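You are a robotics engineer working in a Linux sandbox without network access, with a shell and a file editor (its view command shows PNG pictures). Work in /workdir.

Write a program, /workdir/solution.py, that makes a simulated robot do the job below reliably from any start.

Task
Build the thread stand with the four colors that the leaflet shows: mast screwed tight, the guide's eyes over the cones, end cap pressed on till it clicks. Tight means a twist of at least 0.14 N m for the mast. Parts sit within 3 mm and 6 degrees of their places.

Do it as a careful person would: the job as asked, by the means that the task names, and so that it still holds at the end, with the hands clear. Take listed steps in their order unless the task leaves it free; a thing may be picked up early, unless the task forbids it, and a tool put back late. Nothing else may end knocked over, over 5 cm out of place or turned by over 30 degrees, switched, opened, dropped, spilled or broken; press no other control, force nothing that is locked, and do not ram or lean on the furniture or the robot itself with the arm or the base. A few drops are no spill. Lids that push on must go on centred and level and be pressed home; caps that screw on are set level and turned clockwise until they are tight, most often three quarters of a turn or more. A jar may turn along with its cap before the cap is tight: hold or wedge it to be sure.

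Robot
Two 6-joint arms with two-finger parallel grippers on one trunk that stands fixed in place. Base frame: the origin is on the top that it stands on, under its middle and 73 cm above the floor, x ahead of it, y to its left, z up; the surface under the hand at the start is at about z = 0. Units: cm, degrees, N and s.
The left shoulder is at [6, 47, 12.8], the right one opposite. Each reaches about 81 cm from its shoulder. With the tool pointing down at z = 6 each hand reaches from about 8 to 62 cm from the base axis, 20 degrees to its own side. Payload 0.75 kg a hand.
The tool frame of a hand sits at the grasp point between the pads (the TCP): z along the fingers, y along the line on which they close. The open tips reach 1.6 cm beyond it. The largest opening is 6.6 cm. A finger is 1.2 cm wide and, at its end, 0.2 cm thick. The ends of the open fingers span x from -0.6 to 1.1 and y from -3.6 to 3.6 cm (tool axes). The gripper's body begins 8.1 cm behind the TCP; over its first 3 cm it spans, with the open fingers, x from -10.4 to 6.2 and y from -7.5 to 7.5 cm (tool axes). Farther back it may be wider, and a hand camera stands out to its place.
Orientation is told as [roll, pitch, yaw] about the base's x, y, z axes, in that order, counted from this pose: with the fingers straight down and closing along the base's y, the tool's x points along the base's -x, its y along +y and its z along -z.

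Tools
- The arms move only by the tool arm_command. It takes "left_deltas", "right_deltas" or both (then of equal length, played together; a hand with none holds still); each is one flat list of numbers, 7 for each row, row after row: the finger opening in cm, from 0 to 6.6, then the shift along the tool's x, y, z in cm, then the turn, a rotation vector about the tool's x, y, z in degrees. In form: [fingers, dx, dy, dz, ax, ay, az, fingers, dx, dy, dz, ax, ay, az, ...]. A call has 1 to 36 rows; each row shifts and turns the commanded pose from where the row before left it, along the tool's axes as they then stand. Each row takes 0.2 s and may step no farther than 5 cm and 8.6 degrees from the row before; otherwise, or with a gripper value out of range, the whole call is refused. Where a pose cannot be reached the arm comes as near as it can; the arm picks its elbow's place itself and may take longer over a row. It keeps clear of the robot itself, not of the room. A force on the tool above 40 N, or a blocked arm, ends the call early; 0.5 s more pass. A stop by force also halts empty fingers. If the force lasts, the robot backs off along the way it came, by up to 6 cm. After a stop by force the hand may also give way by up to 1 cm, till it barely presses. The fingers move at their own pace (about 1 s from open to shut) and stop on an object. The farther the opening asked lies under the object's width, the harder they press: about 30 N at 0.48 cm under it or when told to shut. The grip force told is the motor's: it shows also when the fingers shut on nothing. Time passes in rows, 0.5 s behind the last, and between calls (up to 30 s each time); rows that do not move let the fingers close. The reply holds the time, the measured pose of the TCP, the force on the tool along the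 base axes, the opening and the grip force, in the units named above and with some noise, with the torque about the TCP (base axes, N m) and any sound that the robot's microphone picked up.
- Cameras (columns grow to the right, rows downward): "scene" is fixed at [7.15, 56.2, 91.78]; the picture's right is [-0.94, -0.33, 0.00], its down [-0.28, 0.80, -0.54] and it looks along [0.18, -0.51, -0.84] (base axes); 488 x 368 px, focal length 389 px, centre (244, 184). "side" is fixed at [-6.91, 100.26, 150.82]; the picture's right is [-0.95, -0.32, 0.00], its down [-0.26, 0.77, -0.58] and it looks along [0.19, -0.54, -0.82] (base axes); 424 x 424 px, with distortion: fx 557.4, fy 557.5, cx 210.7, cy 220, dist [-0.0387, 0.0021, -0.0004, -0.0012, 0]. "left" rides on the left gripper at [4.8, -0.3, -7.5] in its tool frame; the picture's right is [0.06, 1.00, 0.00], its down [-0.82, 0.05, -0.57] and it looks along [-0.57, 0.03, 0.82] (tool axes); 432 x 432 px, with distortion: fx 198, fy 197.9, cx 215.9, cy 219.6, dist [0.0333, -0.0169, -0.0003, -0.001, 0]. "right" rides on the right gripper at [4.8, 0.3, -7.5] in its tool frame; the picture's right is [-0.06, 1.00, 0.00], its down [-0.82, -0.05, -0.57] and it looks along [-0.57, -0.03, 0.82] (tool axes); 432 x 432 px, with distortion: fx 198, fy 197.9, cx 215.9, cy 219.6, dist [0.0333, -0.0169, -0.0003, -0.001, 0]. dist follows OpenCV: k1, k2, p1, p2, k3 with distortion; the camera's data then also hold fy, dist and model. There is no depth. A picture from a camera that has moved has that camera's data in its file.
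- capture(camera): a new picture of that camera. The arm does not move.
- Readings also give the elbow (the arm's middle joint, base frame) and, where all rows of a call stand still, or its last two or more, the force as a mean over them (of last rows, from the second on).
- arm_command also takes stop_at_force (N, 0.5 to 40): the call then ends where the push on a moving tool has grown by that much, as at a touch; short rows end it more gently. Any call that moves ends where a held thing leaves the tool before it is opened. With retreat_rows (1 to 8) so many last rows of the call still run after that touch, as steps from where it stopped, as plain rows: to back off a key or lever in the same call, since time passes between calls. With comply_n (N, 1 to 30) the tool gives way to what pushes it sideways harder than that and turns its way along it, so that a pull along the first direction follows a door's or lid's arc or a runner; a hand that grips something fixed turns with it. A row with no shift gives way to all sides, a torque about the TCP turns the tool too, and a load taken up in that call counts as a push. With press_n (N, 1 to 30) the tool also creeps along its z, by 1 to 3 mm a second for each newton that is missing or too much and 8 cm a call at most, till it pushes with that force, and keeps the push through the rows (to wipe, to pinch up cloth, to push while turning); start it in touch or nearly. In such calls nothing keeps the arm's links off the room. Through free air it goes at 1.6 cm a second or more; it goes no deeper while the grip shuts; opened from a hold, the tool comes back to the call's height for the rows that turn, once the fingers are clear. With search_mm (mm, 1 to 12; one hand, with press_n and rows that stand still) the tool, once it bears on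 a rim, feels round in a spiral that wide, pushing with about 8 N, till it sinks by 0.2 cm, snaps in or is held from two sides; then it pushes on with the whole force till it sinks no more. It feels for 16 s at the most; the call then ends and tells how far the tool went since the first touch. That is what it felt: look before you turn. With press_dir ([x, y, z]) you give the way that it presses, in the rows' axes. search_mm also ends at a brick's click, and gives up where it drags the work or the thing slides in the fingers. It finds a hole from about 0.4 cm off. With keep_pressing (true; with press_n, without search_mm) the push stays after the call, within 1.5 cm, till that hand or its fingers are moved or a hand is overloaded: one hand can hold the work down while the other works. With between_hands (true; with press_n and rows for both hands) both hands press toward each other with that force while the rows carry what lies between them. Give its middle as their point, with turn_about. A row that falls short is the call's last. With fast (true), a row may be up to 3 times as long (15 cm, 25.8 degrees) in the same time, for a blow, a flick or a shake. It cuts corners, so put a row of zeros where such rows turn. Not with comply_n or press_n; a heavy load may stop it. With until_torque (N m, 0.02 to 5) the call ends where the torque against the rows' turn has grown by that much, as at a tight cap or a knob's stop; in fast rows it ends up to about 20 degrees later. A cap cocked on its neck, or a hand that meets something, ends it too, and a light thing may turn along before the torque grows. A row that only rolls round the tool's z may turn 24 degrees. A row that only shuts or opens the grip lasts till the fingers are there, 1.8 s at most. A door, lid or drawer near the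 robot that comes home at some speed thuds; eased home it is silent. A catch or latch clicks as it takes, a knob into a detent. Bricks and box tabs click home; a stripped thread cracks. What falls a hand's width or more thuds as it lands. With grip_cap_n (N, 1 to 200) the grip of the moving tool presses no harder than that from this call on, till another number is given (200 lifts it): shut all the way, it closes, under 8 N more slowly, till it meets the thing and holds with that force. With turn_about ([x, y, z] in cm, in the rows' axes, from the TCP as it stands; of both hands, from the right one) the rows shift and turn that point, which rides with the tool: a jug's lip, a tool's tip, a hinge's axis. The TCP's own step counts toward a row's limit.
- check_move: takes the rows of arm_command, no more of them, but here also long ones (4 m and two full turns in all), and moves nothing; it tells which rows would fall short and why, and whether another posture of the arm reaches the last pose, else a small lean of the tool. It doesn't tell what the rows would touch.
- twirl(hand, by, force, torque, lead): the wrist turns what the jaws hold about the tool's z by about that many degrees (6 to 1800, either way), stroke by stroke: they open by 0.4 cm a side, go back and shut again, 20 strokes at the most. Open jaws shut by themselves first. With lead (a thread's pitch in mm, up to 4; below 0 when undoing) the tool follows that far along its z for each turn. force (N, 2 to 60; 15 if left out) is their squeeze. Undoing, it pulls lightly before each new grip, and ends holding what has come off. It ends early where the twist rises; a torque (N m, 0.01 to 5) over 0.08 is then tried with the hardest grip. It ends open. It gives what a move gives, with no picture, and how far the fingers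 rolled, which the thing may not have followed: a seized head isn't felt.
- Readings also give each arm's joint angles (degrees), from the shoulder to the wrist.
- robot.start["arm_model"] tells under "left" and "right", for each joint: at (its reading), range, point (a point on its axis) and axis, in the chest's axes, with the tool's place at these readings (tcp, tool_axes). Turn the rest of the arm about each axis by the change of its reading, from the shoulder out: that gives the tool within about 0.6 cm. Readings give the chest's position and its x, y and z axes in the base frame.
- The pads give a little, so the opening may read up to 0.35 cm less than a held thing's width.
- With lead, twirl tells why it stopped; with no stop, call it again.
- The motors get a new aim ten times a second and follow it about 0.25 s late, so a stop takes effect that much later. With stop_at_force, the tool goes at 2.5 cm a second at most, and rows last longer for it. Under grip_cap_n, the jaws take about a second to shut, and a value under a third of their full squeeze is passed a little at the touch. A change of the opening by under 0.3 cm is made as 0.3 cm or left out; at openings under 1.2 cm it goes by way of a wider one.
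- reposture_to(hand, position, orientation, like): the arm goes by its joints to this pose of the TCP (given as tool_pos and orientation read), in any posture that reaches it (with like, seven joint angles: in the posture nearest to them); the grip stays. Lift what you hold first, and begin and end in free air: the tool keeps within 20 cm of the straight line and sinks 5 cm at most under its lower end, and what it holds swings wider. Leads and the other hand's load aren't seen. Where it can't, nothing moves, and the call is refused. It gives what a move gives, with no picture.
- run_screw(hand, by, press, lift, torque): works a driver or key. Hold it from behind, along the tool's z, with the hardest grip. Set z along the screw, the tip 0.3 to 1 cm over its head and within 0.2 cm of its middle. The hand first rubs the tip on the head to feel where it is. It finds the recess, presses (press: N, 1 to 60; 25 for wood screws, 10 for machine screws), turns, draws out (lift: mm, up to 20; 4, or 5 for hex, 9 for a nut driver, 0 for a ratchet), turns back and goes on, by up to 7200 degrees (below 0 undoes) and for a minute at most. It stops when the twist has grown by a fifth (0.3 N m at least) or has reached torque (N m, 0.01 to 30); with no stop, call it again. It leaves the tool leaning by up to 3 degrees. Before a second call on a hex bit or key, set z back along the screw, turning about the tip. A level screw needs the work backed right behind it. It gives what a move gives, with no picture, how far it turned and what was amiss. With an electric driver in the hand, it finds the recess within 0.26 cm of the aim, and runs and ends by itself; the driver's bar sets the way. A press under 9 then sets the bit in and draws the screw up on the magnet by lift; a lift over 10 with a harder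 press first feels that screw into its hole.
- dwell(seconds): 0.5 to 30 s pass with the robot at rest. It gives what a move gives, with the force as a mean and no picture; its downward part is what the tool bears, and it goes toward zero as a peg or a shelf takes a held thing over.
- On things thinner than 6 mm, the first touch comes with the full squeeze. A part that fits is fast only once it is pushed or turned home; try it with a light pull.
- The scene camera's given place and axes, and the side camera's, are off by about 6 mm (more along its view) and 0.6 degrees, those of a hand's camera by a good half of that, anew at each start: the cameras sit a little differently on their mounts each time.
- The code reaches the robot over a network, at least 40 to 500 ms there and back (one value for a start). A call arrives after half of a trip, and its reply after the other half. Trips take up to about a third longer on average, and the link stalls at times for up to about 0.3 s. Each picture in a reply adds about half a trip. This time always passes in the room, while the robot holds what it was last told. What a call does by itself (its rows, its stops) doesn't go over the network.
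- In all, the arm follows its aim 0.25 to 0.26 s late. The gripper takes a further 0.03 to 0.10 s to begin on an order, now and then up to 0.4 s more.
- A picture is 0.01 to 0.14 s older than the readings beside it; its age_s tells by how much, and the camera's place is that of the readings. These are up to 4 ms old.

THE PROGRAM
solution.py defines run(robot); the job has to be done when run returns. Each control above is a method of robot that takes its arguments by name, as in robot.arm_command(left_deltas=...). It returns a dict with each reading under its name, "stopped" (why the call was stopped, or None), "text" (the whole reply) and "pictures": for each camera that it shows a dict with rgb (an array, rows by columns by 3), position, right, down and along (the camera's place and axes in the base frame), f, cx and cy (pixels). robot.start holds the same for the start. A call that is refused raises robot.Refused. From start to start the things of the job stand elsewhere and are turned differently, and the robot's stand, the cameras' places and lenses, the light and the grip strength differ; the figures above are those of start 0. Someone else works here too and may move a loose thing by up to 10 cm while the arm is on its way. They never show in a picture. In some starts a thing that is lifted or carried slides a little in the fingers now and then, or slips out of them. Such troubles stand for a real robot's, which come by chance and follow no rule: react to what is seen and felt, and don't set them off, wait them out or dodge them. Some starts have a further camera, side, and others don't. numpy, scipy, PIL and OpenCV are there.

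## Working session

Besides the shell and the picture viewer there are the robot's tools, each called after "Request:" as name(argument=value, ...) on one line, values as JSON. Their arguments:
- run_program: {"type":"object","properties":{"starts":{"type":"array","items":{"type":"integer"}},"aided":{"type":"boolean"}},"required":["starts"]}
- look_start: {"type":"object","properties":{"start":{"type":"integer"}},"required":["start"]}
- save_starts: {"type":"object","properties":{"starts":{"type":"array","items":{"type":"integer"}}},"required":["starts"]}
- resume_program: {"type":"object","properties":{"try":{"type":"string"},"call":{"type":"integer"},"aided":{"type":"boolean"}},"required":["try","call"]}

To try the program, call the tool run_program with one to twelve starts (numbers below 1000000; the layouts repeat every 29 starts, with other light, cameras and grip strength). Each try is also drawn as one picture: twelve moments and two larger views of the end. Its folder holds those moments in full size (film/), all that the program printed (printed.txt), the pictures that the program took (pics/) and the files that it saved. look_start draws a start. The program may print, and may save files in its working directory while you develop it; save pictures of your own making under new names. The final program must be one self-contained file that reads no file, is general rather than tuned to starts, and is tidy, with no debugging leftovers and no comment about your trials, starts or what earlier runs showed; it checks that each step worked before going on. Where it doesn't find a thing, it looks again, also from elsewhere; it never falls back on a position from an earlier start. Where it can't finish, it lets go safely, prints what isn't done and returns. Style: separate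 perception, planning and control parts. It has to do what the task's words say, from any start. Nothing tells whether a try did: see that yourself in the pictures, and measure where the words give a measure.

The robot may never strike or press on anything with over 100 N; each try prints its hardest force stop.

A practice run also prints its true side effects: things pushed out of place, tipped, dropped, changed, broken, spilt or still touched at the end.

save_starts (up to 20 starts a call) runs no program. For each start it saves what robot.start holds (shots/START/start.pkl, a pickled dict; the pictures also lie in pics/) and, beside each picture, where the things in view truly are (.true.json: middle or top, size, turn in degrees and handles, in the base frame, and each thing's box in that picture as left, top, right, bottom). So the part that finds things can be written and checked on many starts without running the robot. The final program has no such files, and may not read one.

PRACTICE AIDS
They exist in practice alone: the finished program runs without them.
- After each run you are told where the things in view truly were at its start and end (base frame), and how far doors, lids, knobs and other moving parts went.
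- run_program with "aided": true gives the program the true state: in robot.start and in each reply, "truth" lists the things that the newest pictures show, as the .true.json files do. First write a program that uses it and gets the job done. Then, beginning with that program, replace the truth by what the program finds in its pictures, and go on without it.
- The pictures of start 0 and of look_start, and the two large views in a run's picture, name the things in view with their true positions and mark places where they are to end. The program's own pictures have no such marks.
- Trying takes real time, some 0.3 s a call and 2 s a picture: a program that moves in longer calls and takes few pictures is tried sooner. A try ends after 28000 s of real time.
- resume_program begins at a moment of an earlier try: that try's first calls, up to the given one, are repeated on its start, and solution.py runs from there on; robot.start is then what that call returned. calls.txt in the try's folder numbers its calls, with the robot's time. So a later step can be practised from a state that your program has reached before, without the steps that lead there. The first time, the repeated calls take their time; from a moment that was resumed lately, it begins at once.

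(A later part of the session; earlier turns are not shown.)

View /workdir/v/m.png

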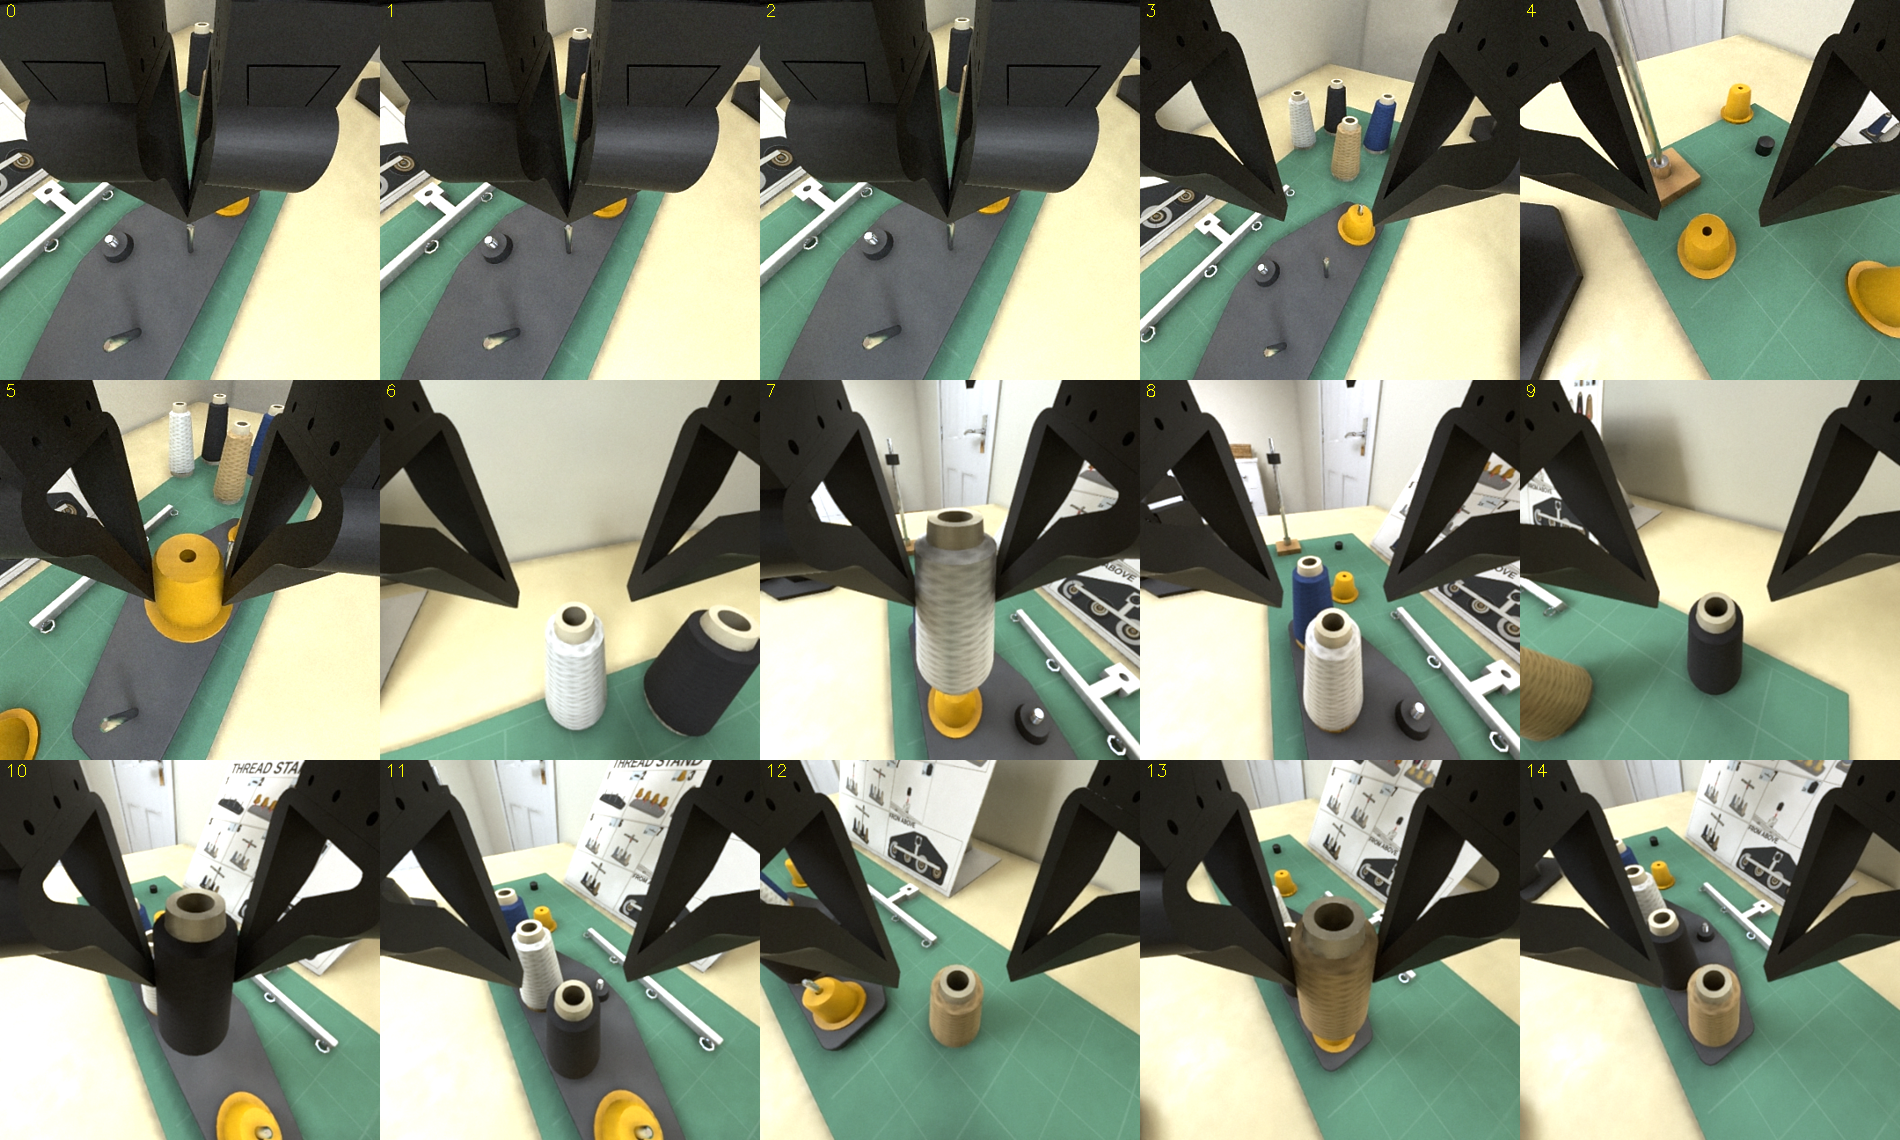

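```bash
cd /workdir; wc -l src/*.py dev/*.py; cat src/00_head.py src/10_geometry.py src/20_models.py
```

```text
    14 src/00_head.py
   165 src/10_geometry.py
   110 src/20_models.py
   345 src/30_camera.py
   136 src/40_fit.py
   119 src/60_plan.py
   161 src/70_control.py
    45 dev/S.py
    66 dev/board.py
     5 dev/build.py
    33 dev/cell0.py
    81 dev/e1.py
    30 dev/e2.py
    59 dev/e3.py
    15 dev/gaps.py
    32 dev/geo.py
    17 dev/grid.py
    28 dev/gridfit.py
    20 dev/kin.py
     7 dev/leaf0.py
    13 dev/mont.py
    31 dev/probe_lib.py
    44 dev/rec.py
    59 dev/shapefit.py
     6 dev/showcaps.py
    12 dev/t1.py
    31 dev/t10.py
    47 dev/t11.py
    16 dev/t12.py
    10 dev/t13.py
    13 dev/t14.py
    23 dev/t2.py
    32 dev/t3.py
    34 dev/t4.py
    64 dev/t5.py
    23 dev/t6.py
    20 dev/t7.py
    10 dev/t8.py
    18 dev/t9.py
    21 dev/truth.py
    14 dev/truthparts.py
  2029 total
"""Builds the four-cone thread stand that the leaflet shows."""
import copy
import functools
import itertools

import cv2
import numpy as np
from scipy import ndimage
from scipy.spatial import ConvexHull
from scipy.spatial.transform import Rotation


class Trouble(Exception):
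    """A step that did not work out."""
# ======================================================================================
# Geometry
# ======================================================================================
UP = np.array([0.0, 0.0, 1.0])
TOOL_DOWN = np.diag([-1.0, 1.0, -1.0])


def unit(v):
    v = np.asarray(v, float)
    return v / np.maximum(np.linalg.norm(v, axis=-1, keepdims=True), 1e-12)


def cross(a, b):
    return a[..., [1, 2, 0]] * b[..., [2, 0, 1]] - a[..., [2, 0, 1]] * b[..., [1, 2, 0]]


def rot(vector):
    """Rotation matrix of a rotation vector in degrees."""
    return cv2.Rodrigues(np.radians(np.asarray(vector, float)))[0]


def rotvec(matrix):
    """Rotation vector, in degrees, of a rotation matrix."""
    return np.degrees(Rotation.from_matrix(matrix).as_rotvec())


def angle_between(a, b):
    return float(np.degrees(np.arctan2(np.linalg.norm(cross(a, b)), np.dot(a, b))))


def angle_about(axis, a, b):
    """The signed angle from a to b, seen along an axis."""
    return float(np.degrees(np.arctan2(axis @ cross(a, b), a @ b - (a @ axis) * (b @ axis))))


def swing(a, b):
    """The smallest rotation that takes direction a to direction b."""
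    axis = cross(unit(a), unit(b))
    if np.linalg.norm(axis) < 1e-9:
        axis = cross(unit(a), unit([0.6, 0.8, 0.1]))
    return rot(unit(axis) * angle_between(a, b))


def heading(v):
    return float(np.degrees(np.arctan2(v[1], v[0])))


def wrap(angle):
    return (angle + 180.0) % 360.0 - 180.0


def flat_distance(a, b):
    return float(np.hypot(a[0] - b[0], a[1] - b[1]))


class Pose:
    """A rigid transform: position p (cm) and axes R (columns)."""

    def __init__(self, p=(0.0, 0.0, 0.0), R=None):
        self.p = np.array(p, float)
        self.R = np.eye(3) if R is None else np.array(R, float)

    def __matmul__(self, other):
        return Pose(self.p + self.R @ other.p, self.R @ other.R)

    def __call__(self, points):
        return np.asarray(points, float) @ self.R.T + self.p

    def inverse(self):
        return Pose(-self.R.T @ self.p, self.R.T)

    def local(self, points):
        return (np.asarray(points, float) - self.p) @ self.R

    def shifted(self, shift):
        return Pose(self.p + shift, self.R)

    def raised(self, height):
        return Pose(self.p + UP * height, self.R)

    def turned(self, vector, about=None):
        """Turned by a rotation vector (base axes) about a point, by default its own."""
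        about = self.p if about is None else about
        turn = rot(vector)
        return Pose(about + turn @ (self.p - about), turn @ self.R)

    def toward(self, other, share):
        return Pose(self.p + share * (other.p - self.p), self.R @ rot(share * rotvec(self.R.T @ other.R)))

    @property
    def axis(self):
        return self.R[:, 2]

    @property
    def tilt(self):
        return angle_between(self.axis, UP)

    @property
    def yaw(self):
        return heading(self.R[:, 0])


def flat_pose(x, y, z, yaw=0.0):
    return Pose((x, y, z), rot(UP * yaw))


def tool_pose(position, yaw, lean=0.0):
    """Fingers down, leaning by `lean` degrees toward the direction `yaw`."""
    return Pose(position, rot(UP * yaw) @ rot([0.0, -lean, 0.0]) @ TOOL_DOWN)


class Chain:
    """Kinematics of one arm in the frame of its readings."""
    JOINTS = [0, 1, 3, 4, 5, 6]

    def __init__(self, start, hand):
        model = start["arm_model"][hand]
        chest = Pose(start["chest position"], np.array(start["chest axes"]).T)
        self.home = np.array(model["at"])[self.JOINTS]
        self.limits = np.array(model["range"])[self.JOINTS]
        self.points = chest(np.array(model["point"])[self.JOINTS])
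        self.axes = unit(np.array(model["axis"])[self.JOINTS] @ chest.R.T)
        u, _, vt = np.linalg.svd(np.array(model["tool_axes"]).T)
        self.tool = chest @ Pose(model["tcp"], u @ vt)
        self.shoulder = self.points[1]
        self.wrist = self.tool.local(self.points[4])

    @staticmethod
    def screws(axes, points, angles):
        """The motion made by turning about each axis in turn, and the axes as it leaves them."""
        R, p = np.eye(3), np.zeros(3)
        new_axes, new_points = np.empty((6, 3)), np.empty((6, 3))
        for j in range(6):
            new_axes[j], new_points[j] = R @ axes[j], R @ points[j] + p
            turn = rot(axes[j] * angles[j])
            p, R = p + R @ (points[j] - turn @ points[j]), R @ turn
        return Pose(p, R), new_axes, new_points

    def forward(self, q):
        motion, axes, points = self.screws(self.axes, self.points, q - self.home)
        return motion @ self.tool, axes, points

    def inverse(self, pose):
        """Joint angles for a tool pose (elbow up, wrist not flipped), or None if it is too far."""
        waist, lift, bend, twist, pitch, roll = self.axes
        upper, fore = self.points[2] - self.shoulder, self.points[4] - self.points[2]
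        goal = pose(self.wrist) - self.shoulder
        cosine = (goal @ goal - upper @ upper - fore @ fore) / (2 * np.sqrt((upper @ upper) * (fore @ fore)))
        if abs(cosine) >= 1:
            return None
        turn = np.zeros(6)
        bent, pitched = angle_about(bend, upper, fore), angle_about(pitch, twist, roll)
        turn[0] = angle_about(waist, upper + fore, goal)
        turn[2] = np.sign(bent) * np.degrees(np.arccos(cosine)) - bent
        turn[1] = angle_about(lift, upper + rot(bend * turn[2]) @ fore, rot(-waist * turn[0]) @ goal)
        rest = (rot(waist * turn[0]) @ rot(lift * turn[1]) @ rot(bend * turn[2])).T @ pose.R @ self.tool.R.T
        turn[4] = np.sign(pitched) * angle_between(twist, rest @ roll) - pitched
        turn[3] = angle_about(twist, rot(pitch * turn[4]) @ roll, rest @ roll)
        turn[5] = angle_about(roll, pitch, (rot(twist * turn[3]) @ rot(pitch * turn[4])).T @ rest @ pitch)
        return wrap(self.home + turn)

    @staticmethod
    def jacobian(axes, points, point):
        """Turn (degrees) and shift (cm) of a point on the tool for a degree of each joint."""
        return np.vstack([axes.T, np.radians(cross(axes, point - points)).T])
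# ======================================================================================
# What the parts and the hands look like (cm, each in its own frame, z up from its foot)
# ======================================================================================
def ring(radius, z, x=0.0, y=0.0, count=40):
    angles = np.arange(count) * 2 * np.pi / count
    return np.stack([x + radius * np.cos(angles), y + radius * np.sin(angles), np.full(count, z)], 1)


def lathe(*profile, x=0.0, y=0.0):
    """Points of a convex body of revolution, from (radius, z) pairs."""
    return np.vstack([ring(radius, z, x, y) for radius, z in profile])


def block(xs, ys, zs):
    return np.array(list(itertools.product(xs, ys, zs)), float)


class Shape:
    """Convex pieces of some materials, and holes (rim, the way it faces) that show in pictures.
    Bright metal pieces have no colour of their own and are kept apart."""

    def __init__(self, pieces, materials=(), holes=(), metal=()):
        self.pieces, self.materials, self.metal = list(pieces), tuple(materials), list(metal)
        self.holes = [(rim, np.array(facing, float)) for rim, facing in holes]
        self.corners = np.vstack(self.pieces + self.metal)

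    def faces(self):
        return [np.unique(ConvexHull(piece).equations.round(3), axis=0) for piece in self.pieces + self.metal]

    def cloud(self):
        """Points spread over the surface, under a centimetre apart."""
        points = []
        for piece in self.pieces + self.metal:
            for triangle in piece[ConvexHull(piece).simplices]:
                n = int(np.ptp(triangle, axis=0).max() / 0.5) + 1
                a, b = np.triu_indices(n + 1)
                points.append(np.stack([a, b - a, n - b], 1) @ triangle / n)
        points = np.vstack(points)
        return points[np.unique(np.round(points / 0.8), axis=0, return_index=True)[1]]

    def distance(self, points):
        """A lower bound of the distance to the nearest of these points."""
        near = ((points > self.corners.min(0) - 6) & (points < self.corners.max(0) + 6)).all(1)
        if not near.any():
            return 6.0
        return min(6.0, *((face[:, :3] @ points[near].T + face[:, 3:]).max(0).min() for face in self.faces))


FINGER_SECTIONS = [(1.6, -0.65, 0.65, 0.25), (-1.5, -0.95, 1.2, 1.3), (-4.5, -1.5, 1.9, 2.8), (-8.1, -2.0, 2.4, 4.2)]
FULL_OPENING = 6.6


@functools.lru_cache(maxsize=None)
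def finger_shape(opening):
    """The two fingers in the tool's frame."""
    return Shape([np.vstack([block((x0, x1), side * (opening / 2 + np.array([0.0, thick])), (z,))
                             for z, x0, x1, thick in FINGER_SECTIONS]) for side in (-1, 1)])


HAND_BODY = Shape([block((-3.5, 3.5), (-7.5, 7.5), (-12.5, -8.1)), block((-10.5, 0.0), (-2.8, 2.8), (-14.0, -8.1)),
                   block((0.0, 6.3), (-2.5, 2.5), (-11.0, -7.0)), block((-3.8, 3.8), (-3.8, 3.8), (-23.0, -12.0))])

PLATE_TOP = 1.5
PINS = np.array([(u, -2.55, PLATE_TOP) for u in (-11.25, -3.75, 3.75, 11.25)])
PIN_LENGTH = 6.3
BOSS = np.array([0.0, 3.75, 2.5])
STUD_LENGTH = 1.4
PLATE_CORNERS = [(13.65, -4.55), (13.65, -0.05), (2.73, 4.52)]
BASE = Shape([np.vstack([lathe((1.35, 0.0), (1.35, PLATE_TOP), x=side * x, y=y)
                         for x, y in PLATE_CORNERS for side in (-1, 1)]),
              lathe((1.3, PLATE_TOP), (1.3, BOSS[2]), y=BOSS[1])], ("slate", "black"),
             metal=[lathe((0.29, PLATE_TOP), (0.29, PLATE_TOP + PIN_LENGTH), x=x, y=y) for x, y, _ in PINS]
             + [lathe((0.4, BOSS[2]), (0.4, BOSS[2] + STUD_LENGTH), y=BOSS[1])])

HOLDER_FLANGE = 0.4
HOLDER = Shape([lathe((2.64, 0.0), (2.64, HOLDER_FLANGE)), lathe((2.05, HOLDER_FLANGE), (1.63, 3.55), (1.37, 4.1))],
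               ("yellow",), [(ring(0.32, 4.1), UP), (ring(0.32, 0.0), -UP)])

THREAD_COLOURS = ("blue", "white", "black", "beige", "red")
CONES = {colour: Shape([lathe((2.8, 1.03), (1.86, 9.8)), lathe((2.3, 0.0), (1.19, 11.0))], (colour, "table"),
                       [(ring(0.69, 11.0), UP)]) for colour in THREAD_COLOURS}

COLLAR = (18.25, 19.95)
MAST_LENGTH = 22.5
MAST = Shape([lathe((1.25, COLLAR[0]), (1.25, COLLAR[1]))], ("black", "slate"),
             metal=[lathe((0.9, 0.0), (0.9, 1.9)), lathe((0.45, 1.9), (0.45, COLLAR[0])),
                    lathe((0.4, COLLAR[1]), (0.4, MAST_LENGTH))])
PEG_BLOCK = Shape([block((-3.0, 3.0), (-3.0, 3.0), (0.0, 1.6))], ("beige",))

HUB_HEIGHT = 1.4
GUIDE = Shape([block((-1.3, 1.3), (-1.3, 1.3), (0.0, HUB_HEIGHT)), block((-0.6, 0.6), (-4.9, 0.0), (0.0, 1.36)),
               block((-11.95, 11.95), (-5.34, -4.46), (0.0, 1.36))], ("white",),
              [(ring(0.41, HUB_HEIGHT), UP), (ring(0.41, 0.0), -UP)],
              metal=[lathe((0.7, 0.5), (0.7, 0.9), x=x, y=y - BOSS[1]) for x, y, _ in PINS])

CAP_HEIGHT = 2.0
CAP = Shape([lathe((1.1, 0.0), (1.1, 1.65), (0.75, 1.86), (0.2, CAP_HEIGHT))], ("black", "slate"))


class Part:
    """A thing in the room: its shape and where it is believed to be."""

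    def __init__(self, name, shape, pose):
        self.name, self.shape, self.pose = name, shape, pose

    @property
    def middle(self):
        return self.pose((self.shape.corners.min(0) + self.shape.corners.max(0)) / 2)
```

```bash
cd /workdir; cat src/30_camera.py src/40_fit.py
```

```text
# ======================================================================================
# Perception: pictures and self-calibration
# ======================================================================================
BOARD_TOP = 0.9
BOARD_HALF = np.array([13.5, 45.0])
BOARD_COLOUR = np.array([76.0, 112.0, 93.0])
BOARD_GRID = 5.08
BOARD_GRID_ORIGIN = np.array([2.16, 2.54])

# Balanced colour, how far its hue strays, and how much darker and lighter it gets (log scale).
MATERIALS = {
    "board": ((70, 104, 86), 0.07, 0.4, 0.2),
    "table": ((171, 163, 132), 0.04, 0.3, 0.2),
    "yellow": ((142, 109, 26), 0.25, 0.4, 0.3),
    "beige": ((134, 115, 82), 0.06, 0.3, 0.25),
    "red": ((111, 32, 26), 0.2, 0.4, 0.4),
    "blue": ((32, 44, 71), 0.12, 0.4, 0.3),
    "white": ((165, 163, 156), 0.05, 0.25, 0.4),
    "slate": ((60, 61, 63), 0.05, 0.25, 0.25),
    "black": ((28, 28, 27), 0.08, 0.8, 0.2),
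}


def sample(image, uv):
    """Bilinear look-up of an image at an array of pixel positions."""
    flat = np.asarray(uv, np.float32).reshape(-1, 2)
    count = len(flat)
    flat = np.vstack([flat, np.zeros((256 - count % 256, 2), np.float32)]).reshape(-1, 256, 2)
    values = cv2.remap(image, flat, None, cv2.INTER_LINEAR, borderMode=cv2.BORDER_REPLICATE)
    return values.reshape((-1,) + image.shape[2:])[:count].reshape(np.shape(uv)[:-1] + image.shape[2:])


def blur(image, sigma):
    return cv2.GaussianBlur(image, (0, 0), sigma)


def grow(mask, pixels):
    """A mask grown by so many pixels, or shrunk if the number is negative."""
    kernel = cv2.getStructuringElement(cv2.MORPH_ELLIPSE, (2 * abs(pixels) + 1,) * 2)
    return (cv2.dilate if pixels > 0 else cv2.erode)(mask.astype(np.uint8), kernel) > 0


def peak_offsets(score, offsets, curve=None):
    """For each row, where the score peaks (between samples) and how high."""
    curve = score if curve is None else curve
    k = np.clip(score.argmax(1), 1, score.shape[1] - 2)
    i = np.arange(len(k))
    a, b, c = curve[i, k - 1], curve[i, k], curve[i, k + 1]
    fine = np.clip(0.5 * (a - c) / np.minimum(a - 2 * b + c, -1e-9), -1, 1)
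    return offsets[k] + fine * (offsets[1] - offsets[0]), score[i, k]


def material_odds(colour):
    """Likelihood of each material for balanced colours (an array that ends in r, g, b)."""
    logs = np.log(np.asarray(colour, np.float32) + 10)
    redness, blueness = logs[..., 0] - logs[..., 1], logs[..., 2] - logs[..., 1]
    light = logs.mean(-1)
    odds = {}
    for name, (rgb, hue_spread, darker, lighter) in MATERIALS.items():
        r, g, b = (float(v) for v in np.log(np.array(rgb) + 10.0))
        off = light - (r + g + b) / 3
        cost = (((redness - (r - g)) ** 2 + (blueness - (b - g)) ** 2) / hue_spread ** 2
                + np.where(off < 0, off / darker, off / lighter) ** 2)
        odds[name] = (1 + cost / 5) ** -4 / (hue_spread * 10)
    total = sum(odds.values()) + 1e-4
    return {name: value / total for name, value in odds.items()}


class View:
    """One picture with its lens and its place. `pose` is the best estimate of the true place."""

    def __init__(self, picture, hand, q, tool, opening):
        self.rgb = np.asarray(picture["rgb"]).astype(np.float32)
        u, _, vt = np.linalg.svd(np.array([picture["right"], picture["down"], picture["along"]], float).T)
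        self.read = self.pose = Pose(picture["position"], u @ vt)
        self.focal = np.array([picture["f"], picture.get("fy", picture["f"])], float)
        self.centre = np.array([picture["cx"], picture["cy"]], float) - 0.5
        self.dist = np.array(picture.get("dist", np.zeros(5)), float)
        self.size = np.array(self.rgb.shape[1::-1])
        self.hand, self.q, self.opening = hand, q, opening
        self.read_tool = self.tool = tool
        self.cache = {}

    def _distort(self, xy):
        k1, k2, p1, p2, k3 = self.dist
        x, y = xy[..., 0], xy[..., 1]
        r2 = np.minimum(x * x + y * y, 2.8)
        k = 1 + r2 * (k1 + r2 * (k2 + r2 * k3))
        return np.stack([x * k + 2 * p1 * x * y + p2 * (r2 + 2 * x * x),
                         y * k + p1 * (r2 + 2 * y * y) + 2 * p2 * x * y], -1)

    def project(self, points):
        """Pixel positions of points; those behind the camera land far outside the picture."""
        local = self.pose.local(points)
        depth = local[..., 2:]
        uv = self._distort(local[..., :2] / np.maximum(depth, 0.5)) * self.focal + self.centre
        return np.where(depth > 0.5, np.clip(uv, -2000, 2000), -2000.0)

    def lens_rays(self, uv):
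        seen = (np.asarray(uv, float) - self.centre) / self.focal
        xy = seen
        for _ in range(4):
            xy = xy + seen - self._distort(xy)
        return np.concatenate([xy, np.ones_like(xy[..., :1])], -1)

    def rays(self, uv):
        return self.lens_rays(uv) @ self.pose.R.T

    def on_level(self, uv, z):
        rays = self.rays(uv)
        return self.pose.p + rays * ((z - self.pose.p[2]) / np.minimum(rays[..., 2:], -1e-3))

    def inside(self, uv, margin=1.0):
        return ((uv >= margin) & (uv <= self.size - 1 - margin)).all(-1)

    def green(self):
        if "green" not in self.cache:
            r, g, b = np.moveaxis(blur(self.rgb, 0.8) + 2, -1, 0)
            self.cache["green"] = grow(grow((g > 1.15 * r) & (g > 1.05 * b) & (g > 18), -1), 1)
        return self.cache["green"]

    def balance(self, gains):
        """Takes out exposure and colour cast by the board's green, or else with the gains given."""
        bare = grow(self.green(), -2)
        if bare.sum() > 1500:
            pixels = self.rgb[bare]
            lit = pixels[pixels[:, 1] >= np.percentile(pixels[:, 1], 40)]
            gains = BOARD_COLOUR / np.median(lit, axis=0)
        self.colour = (self.rgb * gains).astype(np.float32)
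        return gains

    def tone(self):
        """The picture on a scale in which equal steps are about equally telling."""
        if "tone" not in self.cache:
            level = self.colour.mean(2, keepdims=True)
            self.cache["tone"] = (0.5 * self.colour + 1.5 * (self.colour - level)) / 60.0
        return self.cache["tone"]

    def share(self, *materials):
        """For each pixel, how likely it shows one of these materials."""
        if "materials" not in self.cache:
            self.cache["materials"] = material_odds(blur(self.colour, 0.7))
        return sum(self.cache["materials"][name] for name in materials)


def board_rim_points(view):
    """Pixels where the green board meets the bare table, with their outward normals."""
    green = view.green()
    if green.sum() < 200:
        return np.zeros((0, 2)), np.zeros((0, 2))
    r, g, b = np.moveaxis(blur(view.rgb, 0.8) + 2, -1, 0)
    table = (r > 0.9 * g) & (r < 1.35 * g) & (b < 0.85 * g) & (b > 0.45 * g) & (g > 1.1 * np.median(g[green]))
    soft = blur(green.astype(np.float32), 2.0)
    v, u = (index[::3] for index in np.nonzero(green & ~grow(green, -1)))
    uv = np.stack([u, v], 1).astype(float)
    normal = -unit(np.stack([cv2.Sobel(soft, cv2.CV_32F, 1, 0)[v, u], cv2.Sobel(soft, cv2.CV_32F, 0, 1)[v, u]], 1))

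    def across(image, offsets):
        return sample(image.astype(np.float32), uv[:, None] + normal[:, None] * np.array(offsets)[:, None])

    keep = ((across(table, [4, 6, 8, 11]).mean(1) > 0.7) & (across(green, [-2, -4]).mean(1) > 0.7)
            & view.inside(uv, 5))
    offsets = np.arange(-3, 3.01, 0.5)
    profile = across(blur(view.rgb[..., 0], 0.7), offsets)
    shift, _ = peak_offsets(profile[:, 2:] - profile[:, :-2], offsets[1:-1])
    return (uv + normal * shift[:, None])[keep], normal[keep]


def board_grid_points(view, board, reach):
    """Pixels on the board's printed grid near where it is expected: (pixels, axis, coordinate)."""
    pieces = []
    for axis in (0, 1):
        lines = BOARD_GRID_ORIGIN[axis] + BOARD_GRID * np.arange(-10, 10)
        along = np.arange(1.75 - BOARD_HALF[1 - axis], BOARD_HALF[1 - axis] - 1.2, 2.5)
        for line in lines[np.abs(lines) < BOARD_HALF[axis] - 0.8]:
            pieces += [(line, s, 0, 0) if axis == 0 else (s, line, 0, 1) for s in along]
    pieces = np.array(pieces)
    middle = board(pieces[:, :3])
    near = view.inside(view.project(middle), 8) & (np.linalg.norm(middle - view.pose.p, axis=1) < 44)
    pieces, middle = pieces[near], middle[near]
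    axis = pieces[:, 3].astype(int)
    if len(pieces) == 0:
        return np.zeros((0, 2)), axis, np.zeros(0)
    line = view.project(middle[:, None] + board.R.T[1 - axis][:, None] * np.linspace(-1.2, 1.2, 17)[:, None])
    normal = unit(line[:, -1] - line[:, 0]) @ np.array([[0.0, 1.0], [-1.0, 0.0]])
    offsets = np.arange(-reach - 3, reach + 3.01, 0.5)
    uv = line[:, None] + normal[:, None, None] * offsets[:, None, None]
    light = ndimage.gaussian_filter1d(sample(np.log(view.rgb.sum(2) + 12), uv).mean(2), 1.0, axis=1)
    bare = (sample(grow(view.green(), -1).astype(np.float32), uv) * view.inside(uv)).min(2)
    mid = light[:, 5:-5]
    ridge = mid - (light[:, 2:-8] + light[:, 8:-2]) / 2
    score = np.minimum(1.5 * ridge, 2 * np.minimum(mid - light[:, :-10], mid - light[:, 10:]))
    score *= ndimage.minimum_filter1d(bare, 11, axis=1)[:, 5:-5] > 0.5
    shift, strength = peak_offsets(score, offsets[5:-5], ridge)
    keep = (strength > 0.012) & (np.abs(shift) < reach)
    return ((line[:, 8] + normal * shift[:, None])[keep], axis[keep], pieces[np.arange(len(axis)), axis][keep])


class Calibration:
    """Estimates each arm's joint offsets, sag and camera mount, and the board's place, from the
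    board's rim and grid in the hand cameras' pictures."""
    ARM_MEAN = np.r_[np.zeros(12), 0.05, -0.35, -0.4, np.zeros(3)]
    ARM_SPREAD = np.r_[1.0, 0.8, 0.8, 2.5, 2.0, 3.5, [0.35] * 3, 0.35, 0.35, 0.5, 0.06, 0.15, 0.25, [0.08] * 3]
    PICTURE_SPREAD = np.r_[[0.05] * 3, [0.03] * 3]
    SIZE = len(ARM_MEAN)

    def __init__(self, chains):
        self.chains = chains
        self.slot = {hand: slice(i * self.SIZE, (i + 1) * self.SIZE) for i, hand in enumerate(chains)}
        self.x = np.r_[self.ARM_MEAN, self.ARM_MEAN, np.zeros(3)]
        self.mean = self.x.copy()
        self.info = np.diag(np.r_[self.ARM_SPREAD, self.ARM_SPREAD, 10.0, 10.0, 10.0] ** -2.0)

    @property
    def board(self):
        return flat_pose(self.x[-3], self.x[-2], BOARD_TOP, self.x[-1])

    def _terms(self, hand, q):
        """The joints' true angles less their readings at this posture, and what they depend on."""
        tool, axes, points = self.chains[hand].forward(q)
        masses = [((points[1] + points[2]) / 2, 0.08), ((points[2] + points[4]) / 2, 0.07), (tool([-1, 0, -11]), 0.08)]
        load = np.zeros((6, 3))
        for k, j in enumerate((1, 2, 4)):
            load[j, k] = sum(m * cross(at - points[j], -UP) @ axes[j] for at, m in masses[k:])
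        x = self.x[self.slot[hand]]
        return x[:6] + load @ x[12:15], tool, axes, points, load

    def offsets(self, hand, q):
        return self._terms(hand, q)[0]

    def shift(self, hand):
        return self.x[self.slot[hand]][15:18]

    def _predict(self, view):
        """Sets the view's place from the model; returns how its place on the board varies with x."""
        offsets, tool, axes, points, load = self._terms(view.hand, view.q)
        error = Chain.screws(axes, points, offsets)[0].shifted(self.shift(view.hand))
        x = self.x[self.slot[view.hand]]
        view.pose = error @ view.read.turned(tool.R @ x[6:9]).shifted(tool.R @ x[9:12])
        view.tool = error @ view.read_tool
        joints = Chain.jacobian(axes, points, view.read.p)
        basis = np.zeros((6, len(self.x)))
        basis[:, self.slot[view.hand]] = np.hstack([joints, np.kron(np.eye(2), tool.R), joints @ load, np.eye(6)[:, 3:]])
        basis[3, -3] = basis[4, -2] = -1.0
        basis[:, -1:] = -Chain.jacobian(UP[None], self.board.p[None], view.pose.p)
        return basis

    def _lines(self, view, uv, axis, value):
        """Misfit in pixels of points that should lie on lines of the board, and its derivatives."""
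        board = self.board
        rays = view.rays(uv)
        arm = rays * ((BOARD_TOP - view.pose.p[2]) / np.minimum(rays[:, 2:], -1e-3))
        normal = board.R.T[axis]
        slope = normal - UP * (np.sum(normal * rays, 1) / np.minimum(rays[:, 2], -1e-3))[:, None]
        pixel = np.linalg.norm((slope @ view.pose.R)[:, :2], axis=1) * (arm @ view.pose.axis) / view.focal[0]
        misfit = np.sum((view.pose.p + arm - board.p) * normal, 1) - value
        return misfit / pixel, np.hstack([np.radians(cross(arm, slope)), slope]) / pixel[:, None]

    def _evidence(self, view, scale, grid_reach):
        """Normal equations for the view's place from the rim and the grid, and the share that fits."""
        if "rim" not in view.cache:
            view.cache["rim"] = board_rim_points(view)
        uv, normal = view.cache["rim"]
        at = self.board.local(view.on_level(uv, BOARD_TOP))
        out = self.board.local(view.on_level(uv + normal, BOARD_TOP)) - at
        axis = (np.abs(out[:, 1]) > np.abs(out[:, 0])).astype(int)
        i = np.arange(len(uv))
        value = np.sign(out[i, axis]) * (BOARD_HALF[axis] - 0.04)
        keep = (np.abs(at[i, axis] - value) < 7) & (np.linalg.norm(self.board(at) - view.pose.p, axis=1) < 60)
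        sets = [(uv[keep], axis[keep], value[keep], 0.9)]
        if grid_reach:
            view.cache["grid"] = board_grid_points(view, self.board, grid_reach)
        if "grid" in view.cache:
            sets.append(view.cache["grid"] + (0.3,))
        H, g, misfits = np.zeros((6, 6)), np.zeros(6), []
        for uv, axis, value, noise in sets:
            misfit, slope = self._lines(view, uv, axis, value)
            weight = 1 / (1 + (misfit / scale) ** 2) ** 2 / max(noise, scale) ** 2
            H += slope.T @ (slope * weight[:, None])
            g += slope.T @ (misfit * weight)
            misfits.append(np.abs(misfit))
        view.misfit = np.concatenate(misfits)
        return H, g

    def _step(self, views, scale, grid_reach=0):
        """One Gauss-Newton step; returns the information that the views and the prior hold."""
        info, pull = self.info.copy(), self.info @ (self.x - self.mean)
        for view in views:
            basis = self._predict(view)
            H, g = self._evidence(view, scale, grid_reach)
            soften = np.linalg.inv(np.eye(6) + H * self.PICTURE_SPREAD ** 2)
            info += basis.T @ soften @ H @ basis
            pull += basis.T @ soften @ g
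        self.x = self.x - np.linalg.solve(info, pull)
        return info

    def _polish(self, view):
        self._predict(view)
        H, g = self._evidence(view, 0.6, 0)
        step = -np.linalg.solve(H + np.diag(self.PICTURE_SPREAD ** -2.0), g)
        nudge = view.pose.turned(step[:3]).shifted(step[3:]) @ view.pose.inverse()
        view.pose, view.tool = nudge @ view.pose, nudge @ view.tool

    def _seed_board(self, views):
        points = []
        for view in views:
            self._predict(view)
            v, u = np.nonzero(grow(view.green(), -3)[::4, ::4])
            found = view.on_level(np.stack([u, v], 1) * 4.0, BOARD_TOP)
            points.append(found[np.linalg.norm(found - view.pose.p, axis=1) < 55, :2])
        cells = np.unique(np.round(np.vstack(points)), axis=0)
        if len(cells) < 300:
            raise Trouble("the work board is not in sight")
        along = np.linalg.svd(cells - cells.mean(0), full_matrices=False)[2][0]
        frame = flat_pose(0, 0, 0, heading(along * np.sign(along[1])) - 90)
        low, high = np.percentile(cells @ frame.R[:2, :2], [1, 99], axis=0)
        self.x[-3:] = self.mean[-3:] = np.r_[frame.R[:2, :2] @ (low + high) / 2, frame.yaw]

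    def solve(self, views):
        """Calibrates from scratch on a set of views; returns their median misfit in pixels."""
        self.__init__(self.chains)
        self._seed_board(views)
        for view in views:
            view.cache.pop("grid", None)
        for scale, reach in ((40, 0), (20, 0), (10, 0), (5, 0), (3, 0), (1.5, 0), (2, 4), (1, 0), (0.7, 2), (0.6, 0)):
            info = self._step(views, scale, reach)
        self.info, self.mean = info, self.x.copy()
        for view in views:
            self._polish(view)
        return float(np.median(np.concatenate([view.misfit for view in views])))

    def add(self, view):
        """Places one more view and learns from it. A board that has slid is found again."""
        self._predict(view)
        self._evidence(view, 1.0, 0)
        if len(view.misfit) > 25 and np.percentile(view.misfit, 30) > 1.5:
            spread = np.linalg.inv(self.info)
            spread[-3:, -3:] += np.eye(3) * 4.0
            self.info = np.linalg.inv(spread)
            for scale in (12, 6, 3):
                self._step([view], scale)
        for scale, reach in ((1.5, 3), (0.8, 0), (0.6, 0)):
            info = self._step([view], scale, reach)
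        self.info, self.mean = info, self.x.copy()
        self._polish(view)
# ======================================================================================
# Perception: fitting shapes to pictures
# ======================================================================================
QUARTER_TURN = np.array([[0.0, -1.0], [1.0, 0.0]])


def hulls_of(view, pieces):
    """Outlines of convex pieces in the undistorted picture: (corners, their points in space)."""
    found = []
    for points in pieces:
        local = view.pose.local(points)
        ahead = local[:, 2] > 0.7
        if ahead.sum() >= 3:
            xy = local[ahead, :2] / local[ahead, 2:] * view.focal[0]
            order = cv2.convexHull(xy.astype(np.float32), returnPoints=False)[:, 0]
            if len(order) >= 3:
                found.append((xy[order], points[ahead][order]))
    return found


def covered(xy, corners, margin):
    """Which points lie in a convex outline grown by a margin (pixels)."""
    hit = ((xy > corners.min(0) - margin - 1) & (xy < corners.max(0) + margin + 1)).all(1)
    if hit.any():
        out = unit(np.roll(corners, -1, 0) - corners) @ QUARTER_TURN
        hit[hit] = (xy[hit] @ out.T - np.sum(corners * out, 1)).max(1) < margin
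    return hit


def finger_hulls(view):
    if "fingers" not in view.cache:
        view.cache["fingers"] = hulls_of(view, [view.tool(p) for p in finger_shape(round(view.opening, 1)).pieces])
    return view.cache["fingers"]


def blockers(view, others, target=None):
    """Outlines of the fingers and of those other parts that may stand in front of a point."""
    limit = np.inf if target is None else np.linalg.norm(target - view.pose.p)
    pieces = [part.pose(piece) for part in others for piece in part.shape.pieces
              if part.shape not in (BASE, PEG_BLOCK)]
    return finger_hulls(view) + hulls_of(view, [p for p in pieces if np.linalg.norm(p.mean(0) - view.pose.p) < limit])


def hidden(view, points, hulls, margin=3.0):
    """Which points lie outside the picture or behind one of these outlines."""
    local = view.pose.local(points)
    xy = local[:, :2] / np.maximum(local[:, 2:], 0.5) * view.focal[0]
    out = ~view.inside(view.project(points), 4)
    for corners, _ in hulls:
        out |= covered(xy, corners, margin)
    return out


def contour(view, pieces, holes, pose, in_front=(), spacing=2.5):
    """Points along the visible outline of some pieces and holes, with their normals in the picture."""
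    hulls = hulls_of(view, [pose(piece) for piece in pieces])
    loops = [(hull, 1.0) for hull in hulls]
    for rim, facing in holes:
        if (pose.R @ facing) @ unit(view.pose.p - pose(rim.mean(0))) > 0.3:
            loops += [(hull, -1.0) for hull in hulls_of(view, [pose(rim)])]
    points, normals = [np.zeros((0, 3))], [np.zeros((0, 2))]
    for (corners, space), side in loops:
        corners, space = np.vstack([corners, corners[:1]]), np.vstack([space, space[:1]])
        length = np.r_[0, np.cumsum(np.minimum(np.linalg.norm(np.diff(corners, axis=0), axis=1), 400))]
        count = int(np.clip(length[-1] / spacing, 16, 240))
        at = np.interp((np.arange(count) + 0.5) * length[-1] / count, length, np.arange(len(length)))
        edge = np.minimum(at.astype(int), len(corners) - 2)
        along = space[edge + 1] - space[edge]
        found = space[edge] + along * (at - edge)[:, None]
        normal = side * unit(view.project(found + 0.01 * unit(along)) - view.project(found)) @ QUARTER_TURN
        keep = ~hidden(view, found, in_front)
        if side > 0 and len(hulls) > 1:
            local = view.pose.local(found)
            for other, _ in hulls:
                keep &= ~covered(local[:, :2] / local[:, 2:] * view.focal[0] + normal, other, 0.0)
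        points.append(found[keep])
        normals.append(normal[keep])
    return np.vstack(points), np.vstack(normals)


def find_edges(view, uv, normal, inside, reach):
    """Along each normal, the colour step that leaves the region `inside`: (offset, quality)."""
    offsets = np.arange(-reach - 3, reach + 3.01, 0.5)
    tangent = normal @ QUARTER_TURN
    lines = uv[:, None, None] + normal[:, None, None] * offsets[:, None, None] + tangent[:, None, None] * np.array([[-1.0], [0.0], [1.0]])
    colour = ndimage.gaussian_filter1d(sample(view.tone(), lines).mean(2), 1.2, axis=1)
    step = np.linalg.norm(colour[:, 7:-3] - colour[:, 3:-7], axis=2)
    member = sample(inside, lines).mean(2)
    score = np.sqrt(step) * np.maximum(member[:, :-10] + member[:, 1:-9] - member[:, 10:] - member[:, 9:-1], 0) / 2
    score *= (step >= np.roll(step, 1, 1)) & (step >= np.roll(step, -1, 1))
    score *= 1 / (1 + (offsets[5:-5] / (1.5 * reach)) ** 2)
    shift, strength = peak_offsets(score, offsets[5:-5], step)
    return shift, np.clip(strength / 0.25, 0, 1) ** 2 * view.inside(uv + normal * shift[:, None], 3)


class Fit:
    """A fitted pose, the share of the outline that bears it out, and how many points that is."""

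    def __init__(self, pose, share, count):
        self.pose, self.share, self.count = pose, share, count

    def holds(self, share=0.5, count=25):
        return self.share >= share and self.count >= count


def fit_pose(views, shape, prior, spread, others=(), reaches=(6, 3, 2), start=None):
    """Moves a shape until its outline lies on the edges in the pictures. `spread` is how far it
    may stray from the prior pose: turn (degrees) and shift (cm) along the base's axes."""
    pose, weights = start or prior, np.array(spread, float) ** -2.0
    target = None if shape is BASE else pose(shape.pieces[0].mean(0))
    in_front = [blockers(view, others, target) for view in views]
    share, count = 0.0, 0
    for reach in reaches:
        slopes, misfits, qualities = [], [], []
        for view, hulls in zip(views, in_front):
            points, normal = contour(view, shape.pieces, shape.holes, pose, hulls)
            if len(points) < 6:
                continue
            uv = view.project(points)
            offset, quality = find_edges(view, uv, normal, view.share(*shape.materials), reach)
            push = np.stack([np.sum((view.project(points + 0.01 * e) - uv) * normal, 1) for e in np.eye(3)], 1) / 0.01
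            slopes.append(np.hstack([np.radians(cross(points - pose.p, push)), push]))
            misfits.append(offset)
            qualities.append(quality)
        if not slopes:
            return Fit(pose, 0.0, 0)
        slope, misfit, quality = np.vstack(slopes), np.concatenate(misfits), np.concatenate(qualities)
        strayed, step = np.r_[rotvec(pose.R @ prior.R.T), pose.p - prior.p], np.zeros(6)
        for scale in reach * np.array([1.0, 0.6, 0.4, 0.3, 0.25]):
            weight = quality / (1 + ((misfit - slope @ step) / scale) ** 2) ** 2 / max(scale, 1.0) ** 2
            step = np.linalg.solve(slope.T @ (slope * weight[:, None]) + np.diag(weights),
                                   slope.T @ (misfit * weight) - weights * strayed)
        pose = pose.turned(step[:3]).shifted(step[3:])
        count = int(np.sum((np.abs(misfit - slope @ step) < 1.0) & (quality > 0.3)))
        share = count / len(misfit)
    return Fit(pose, share, count)
```

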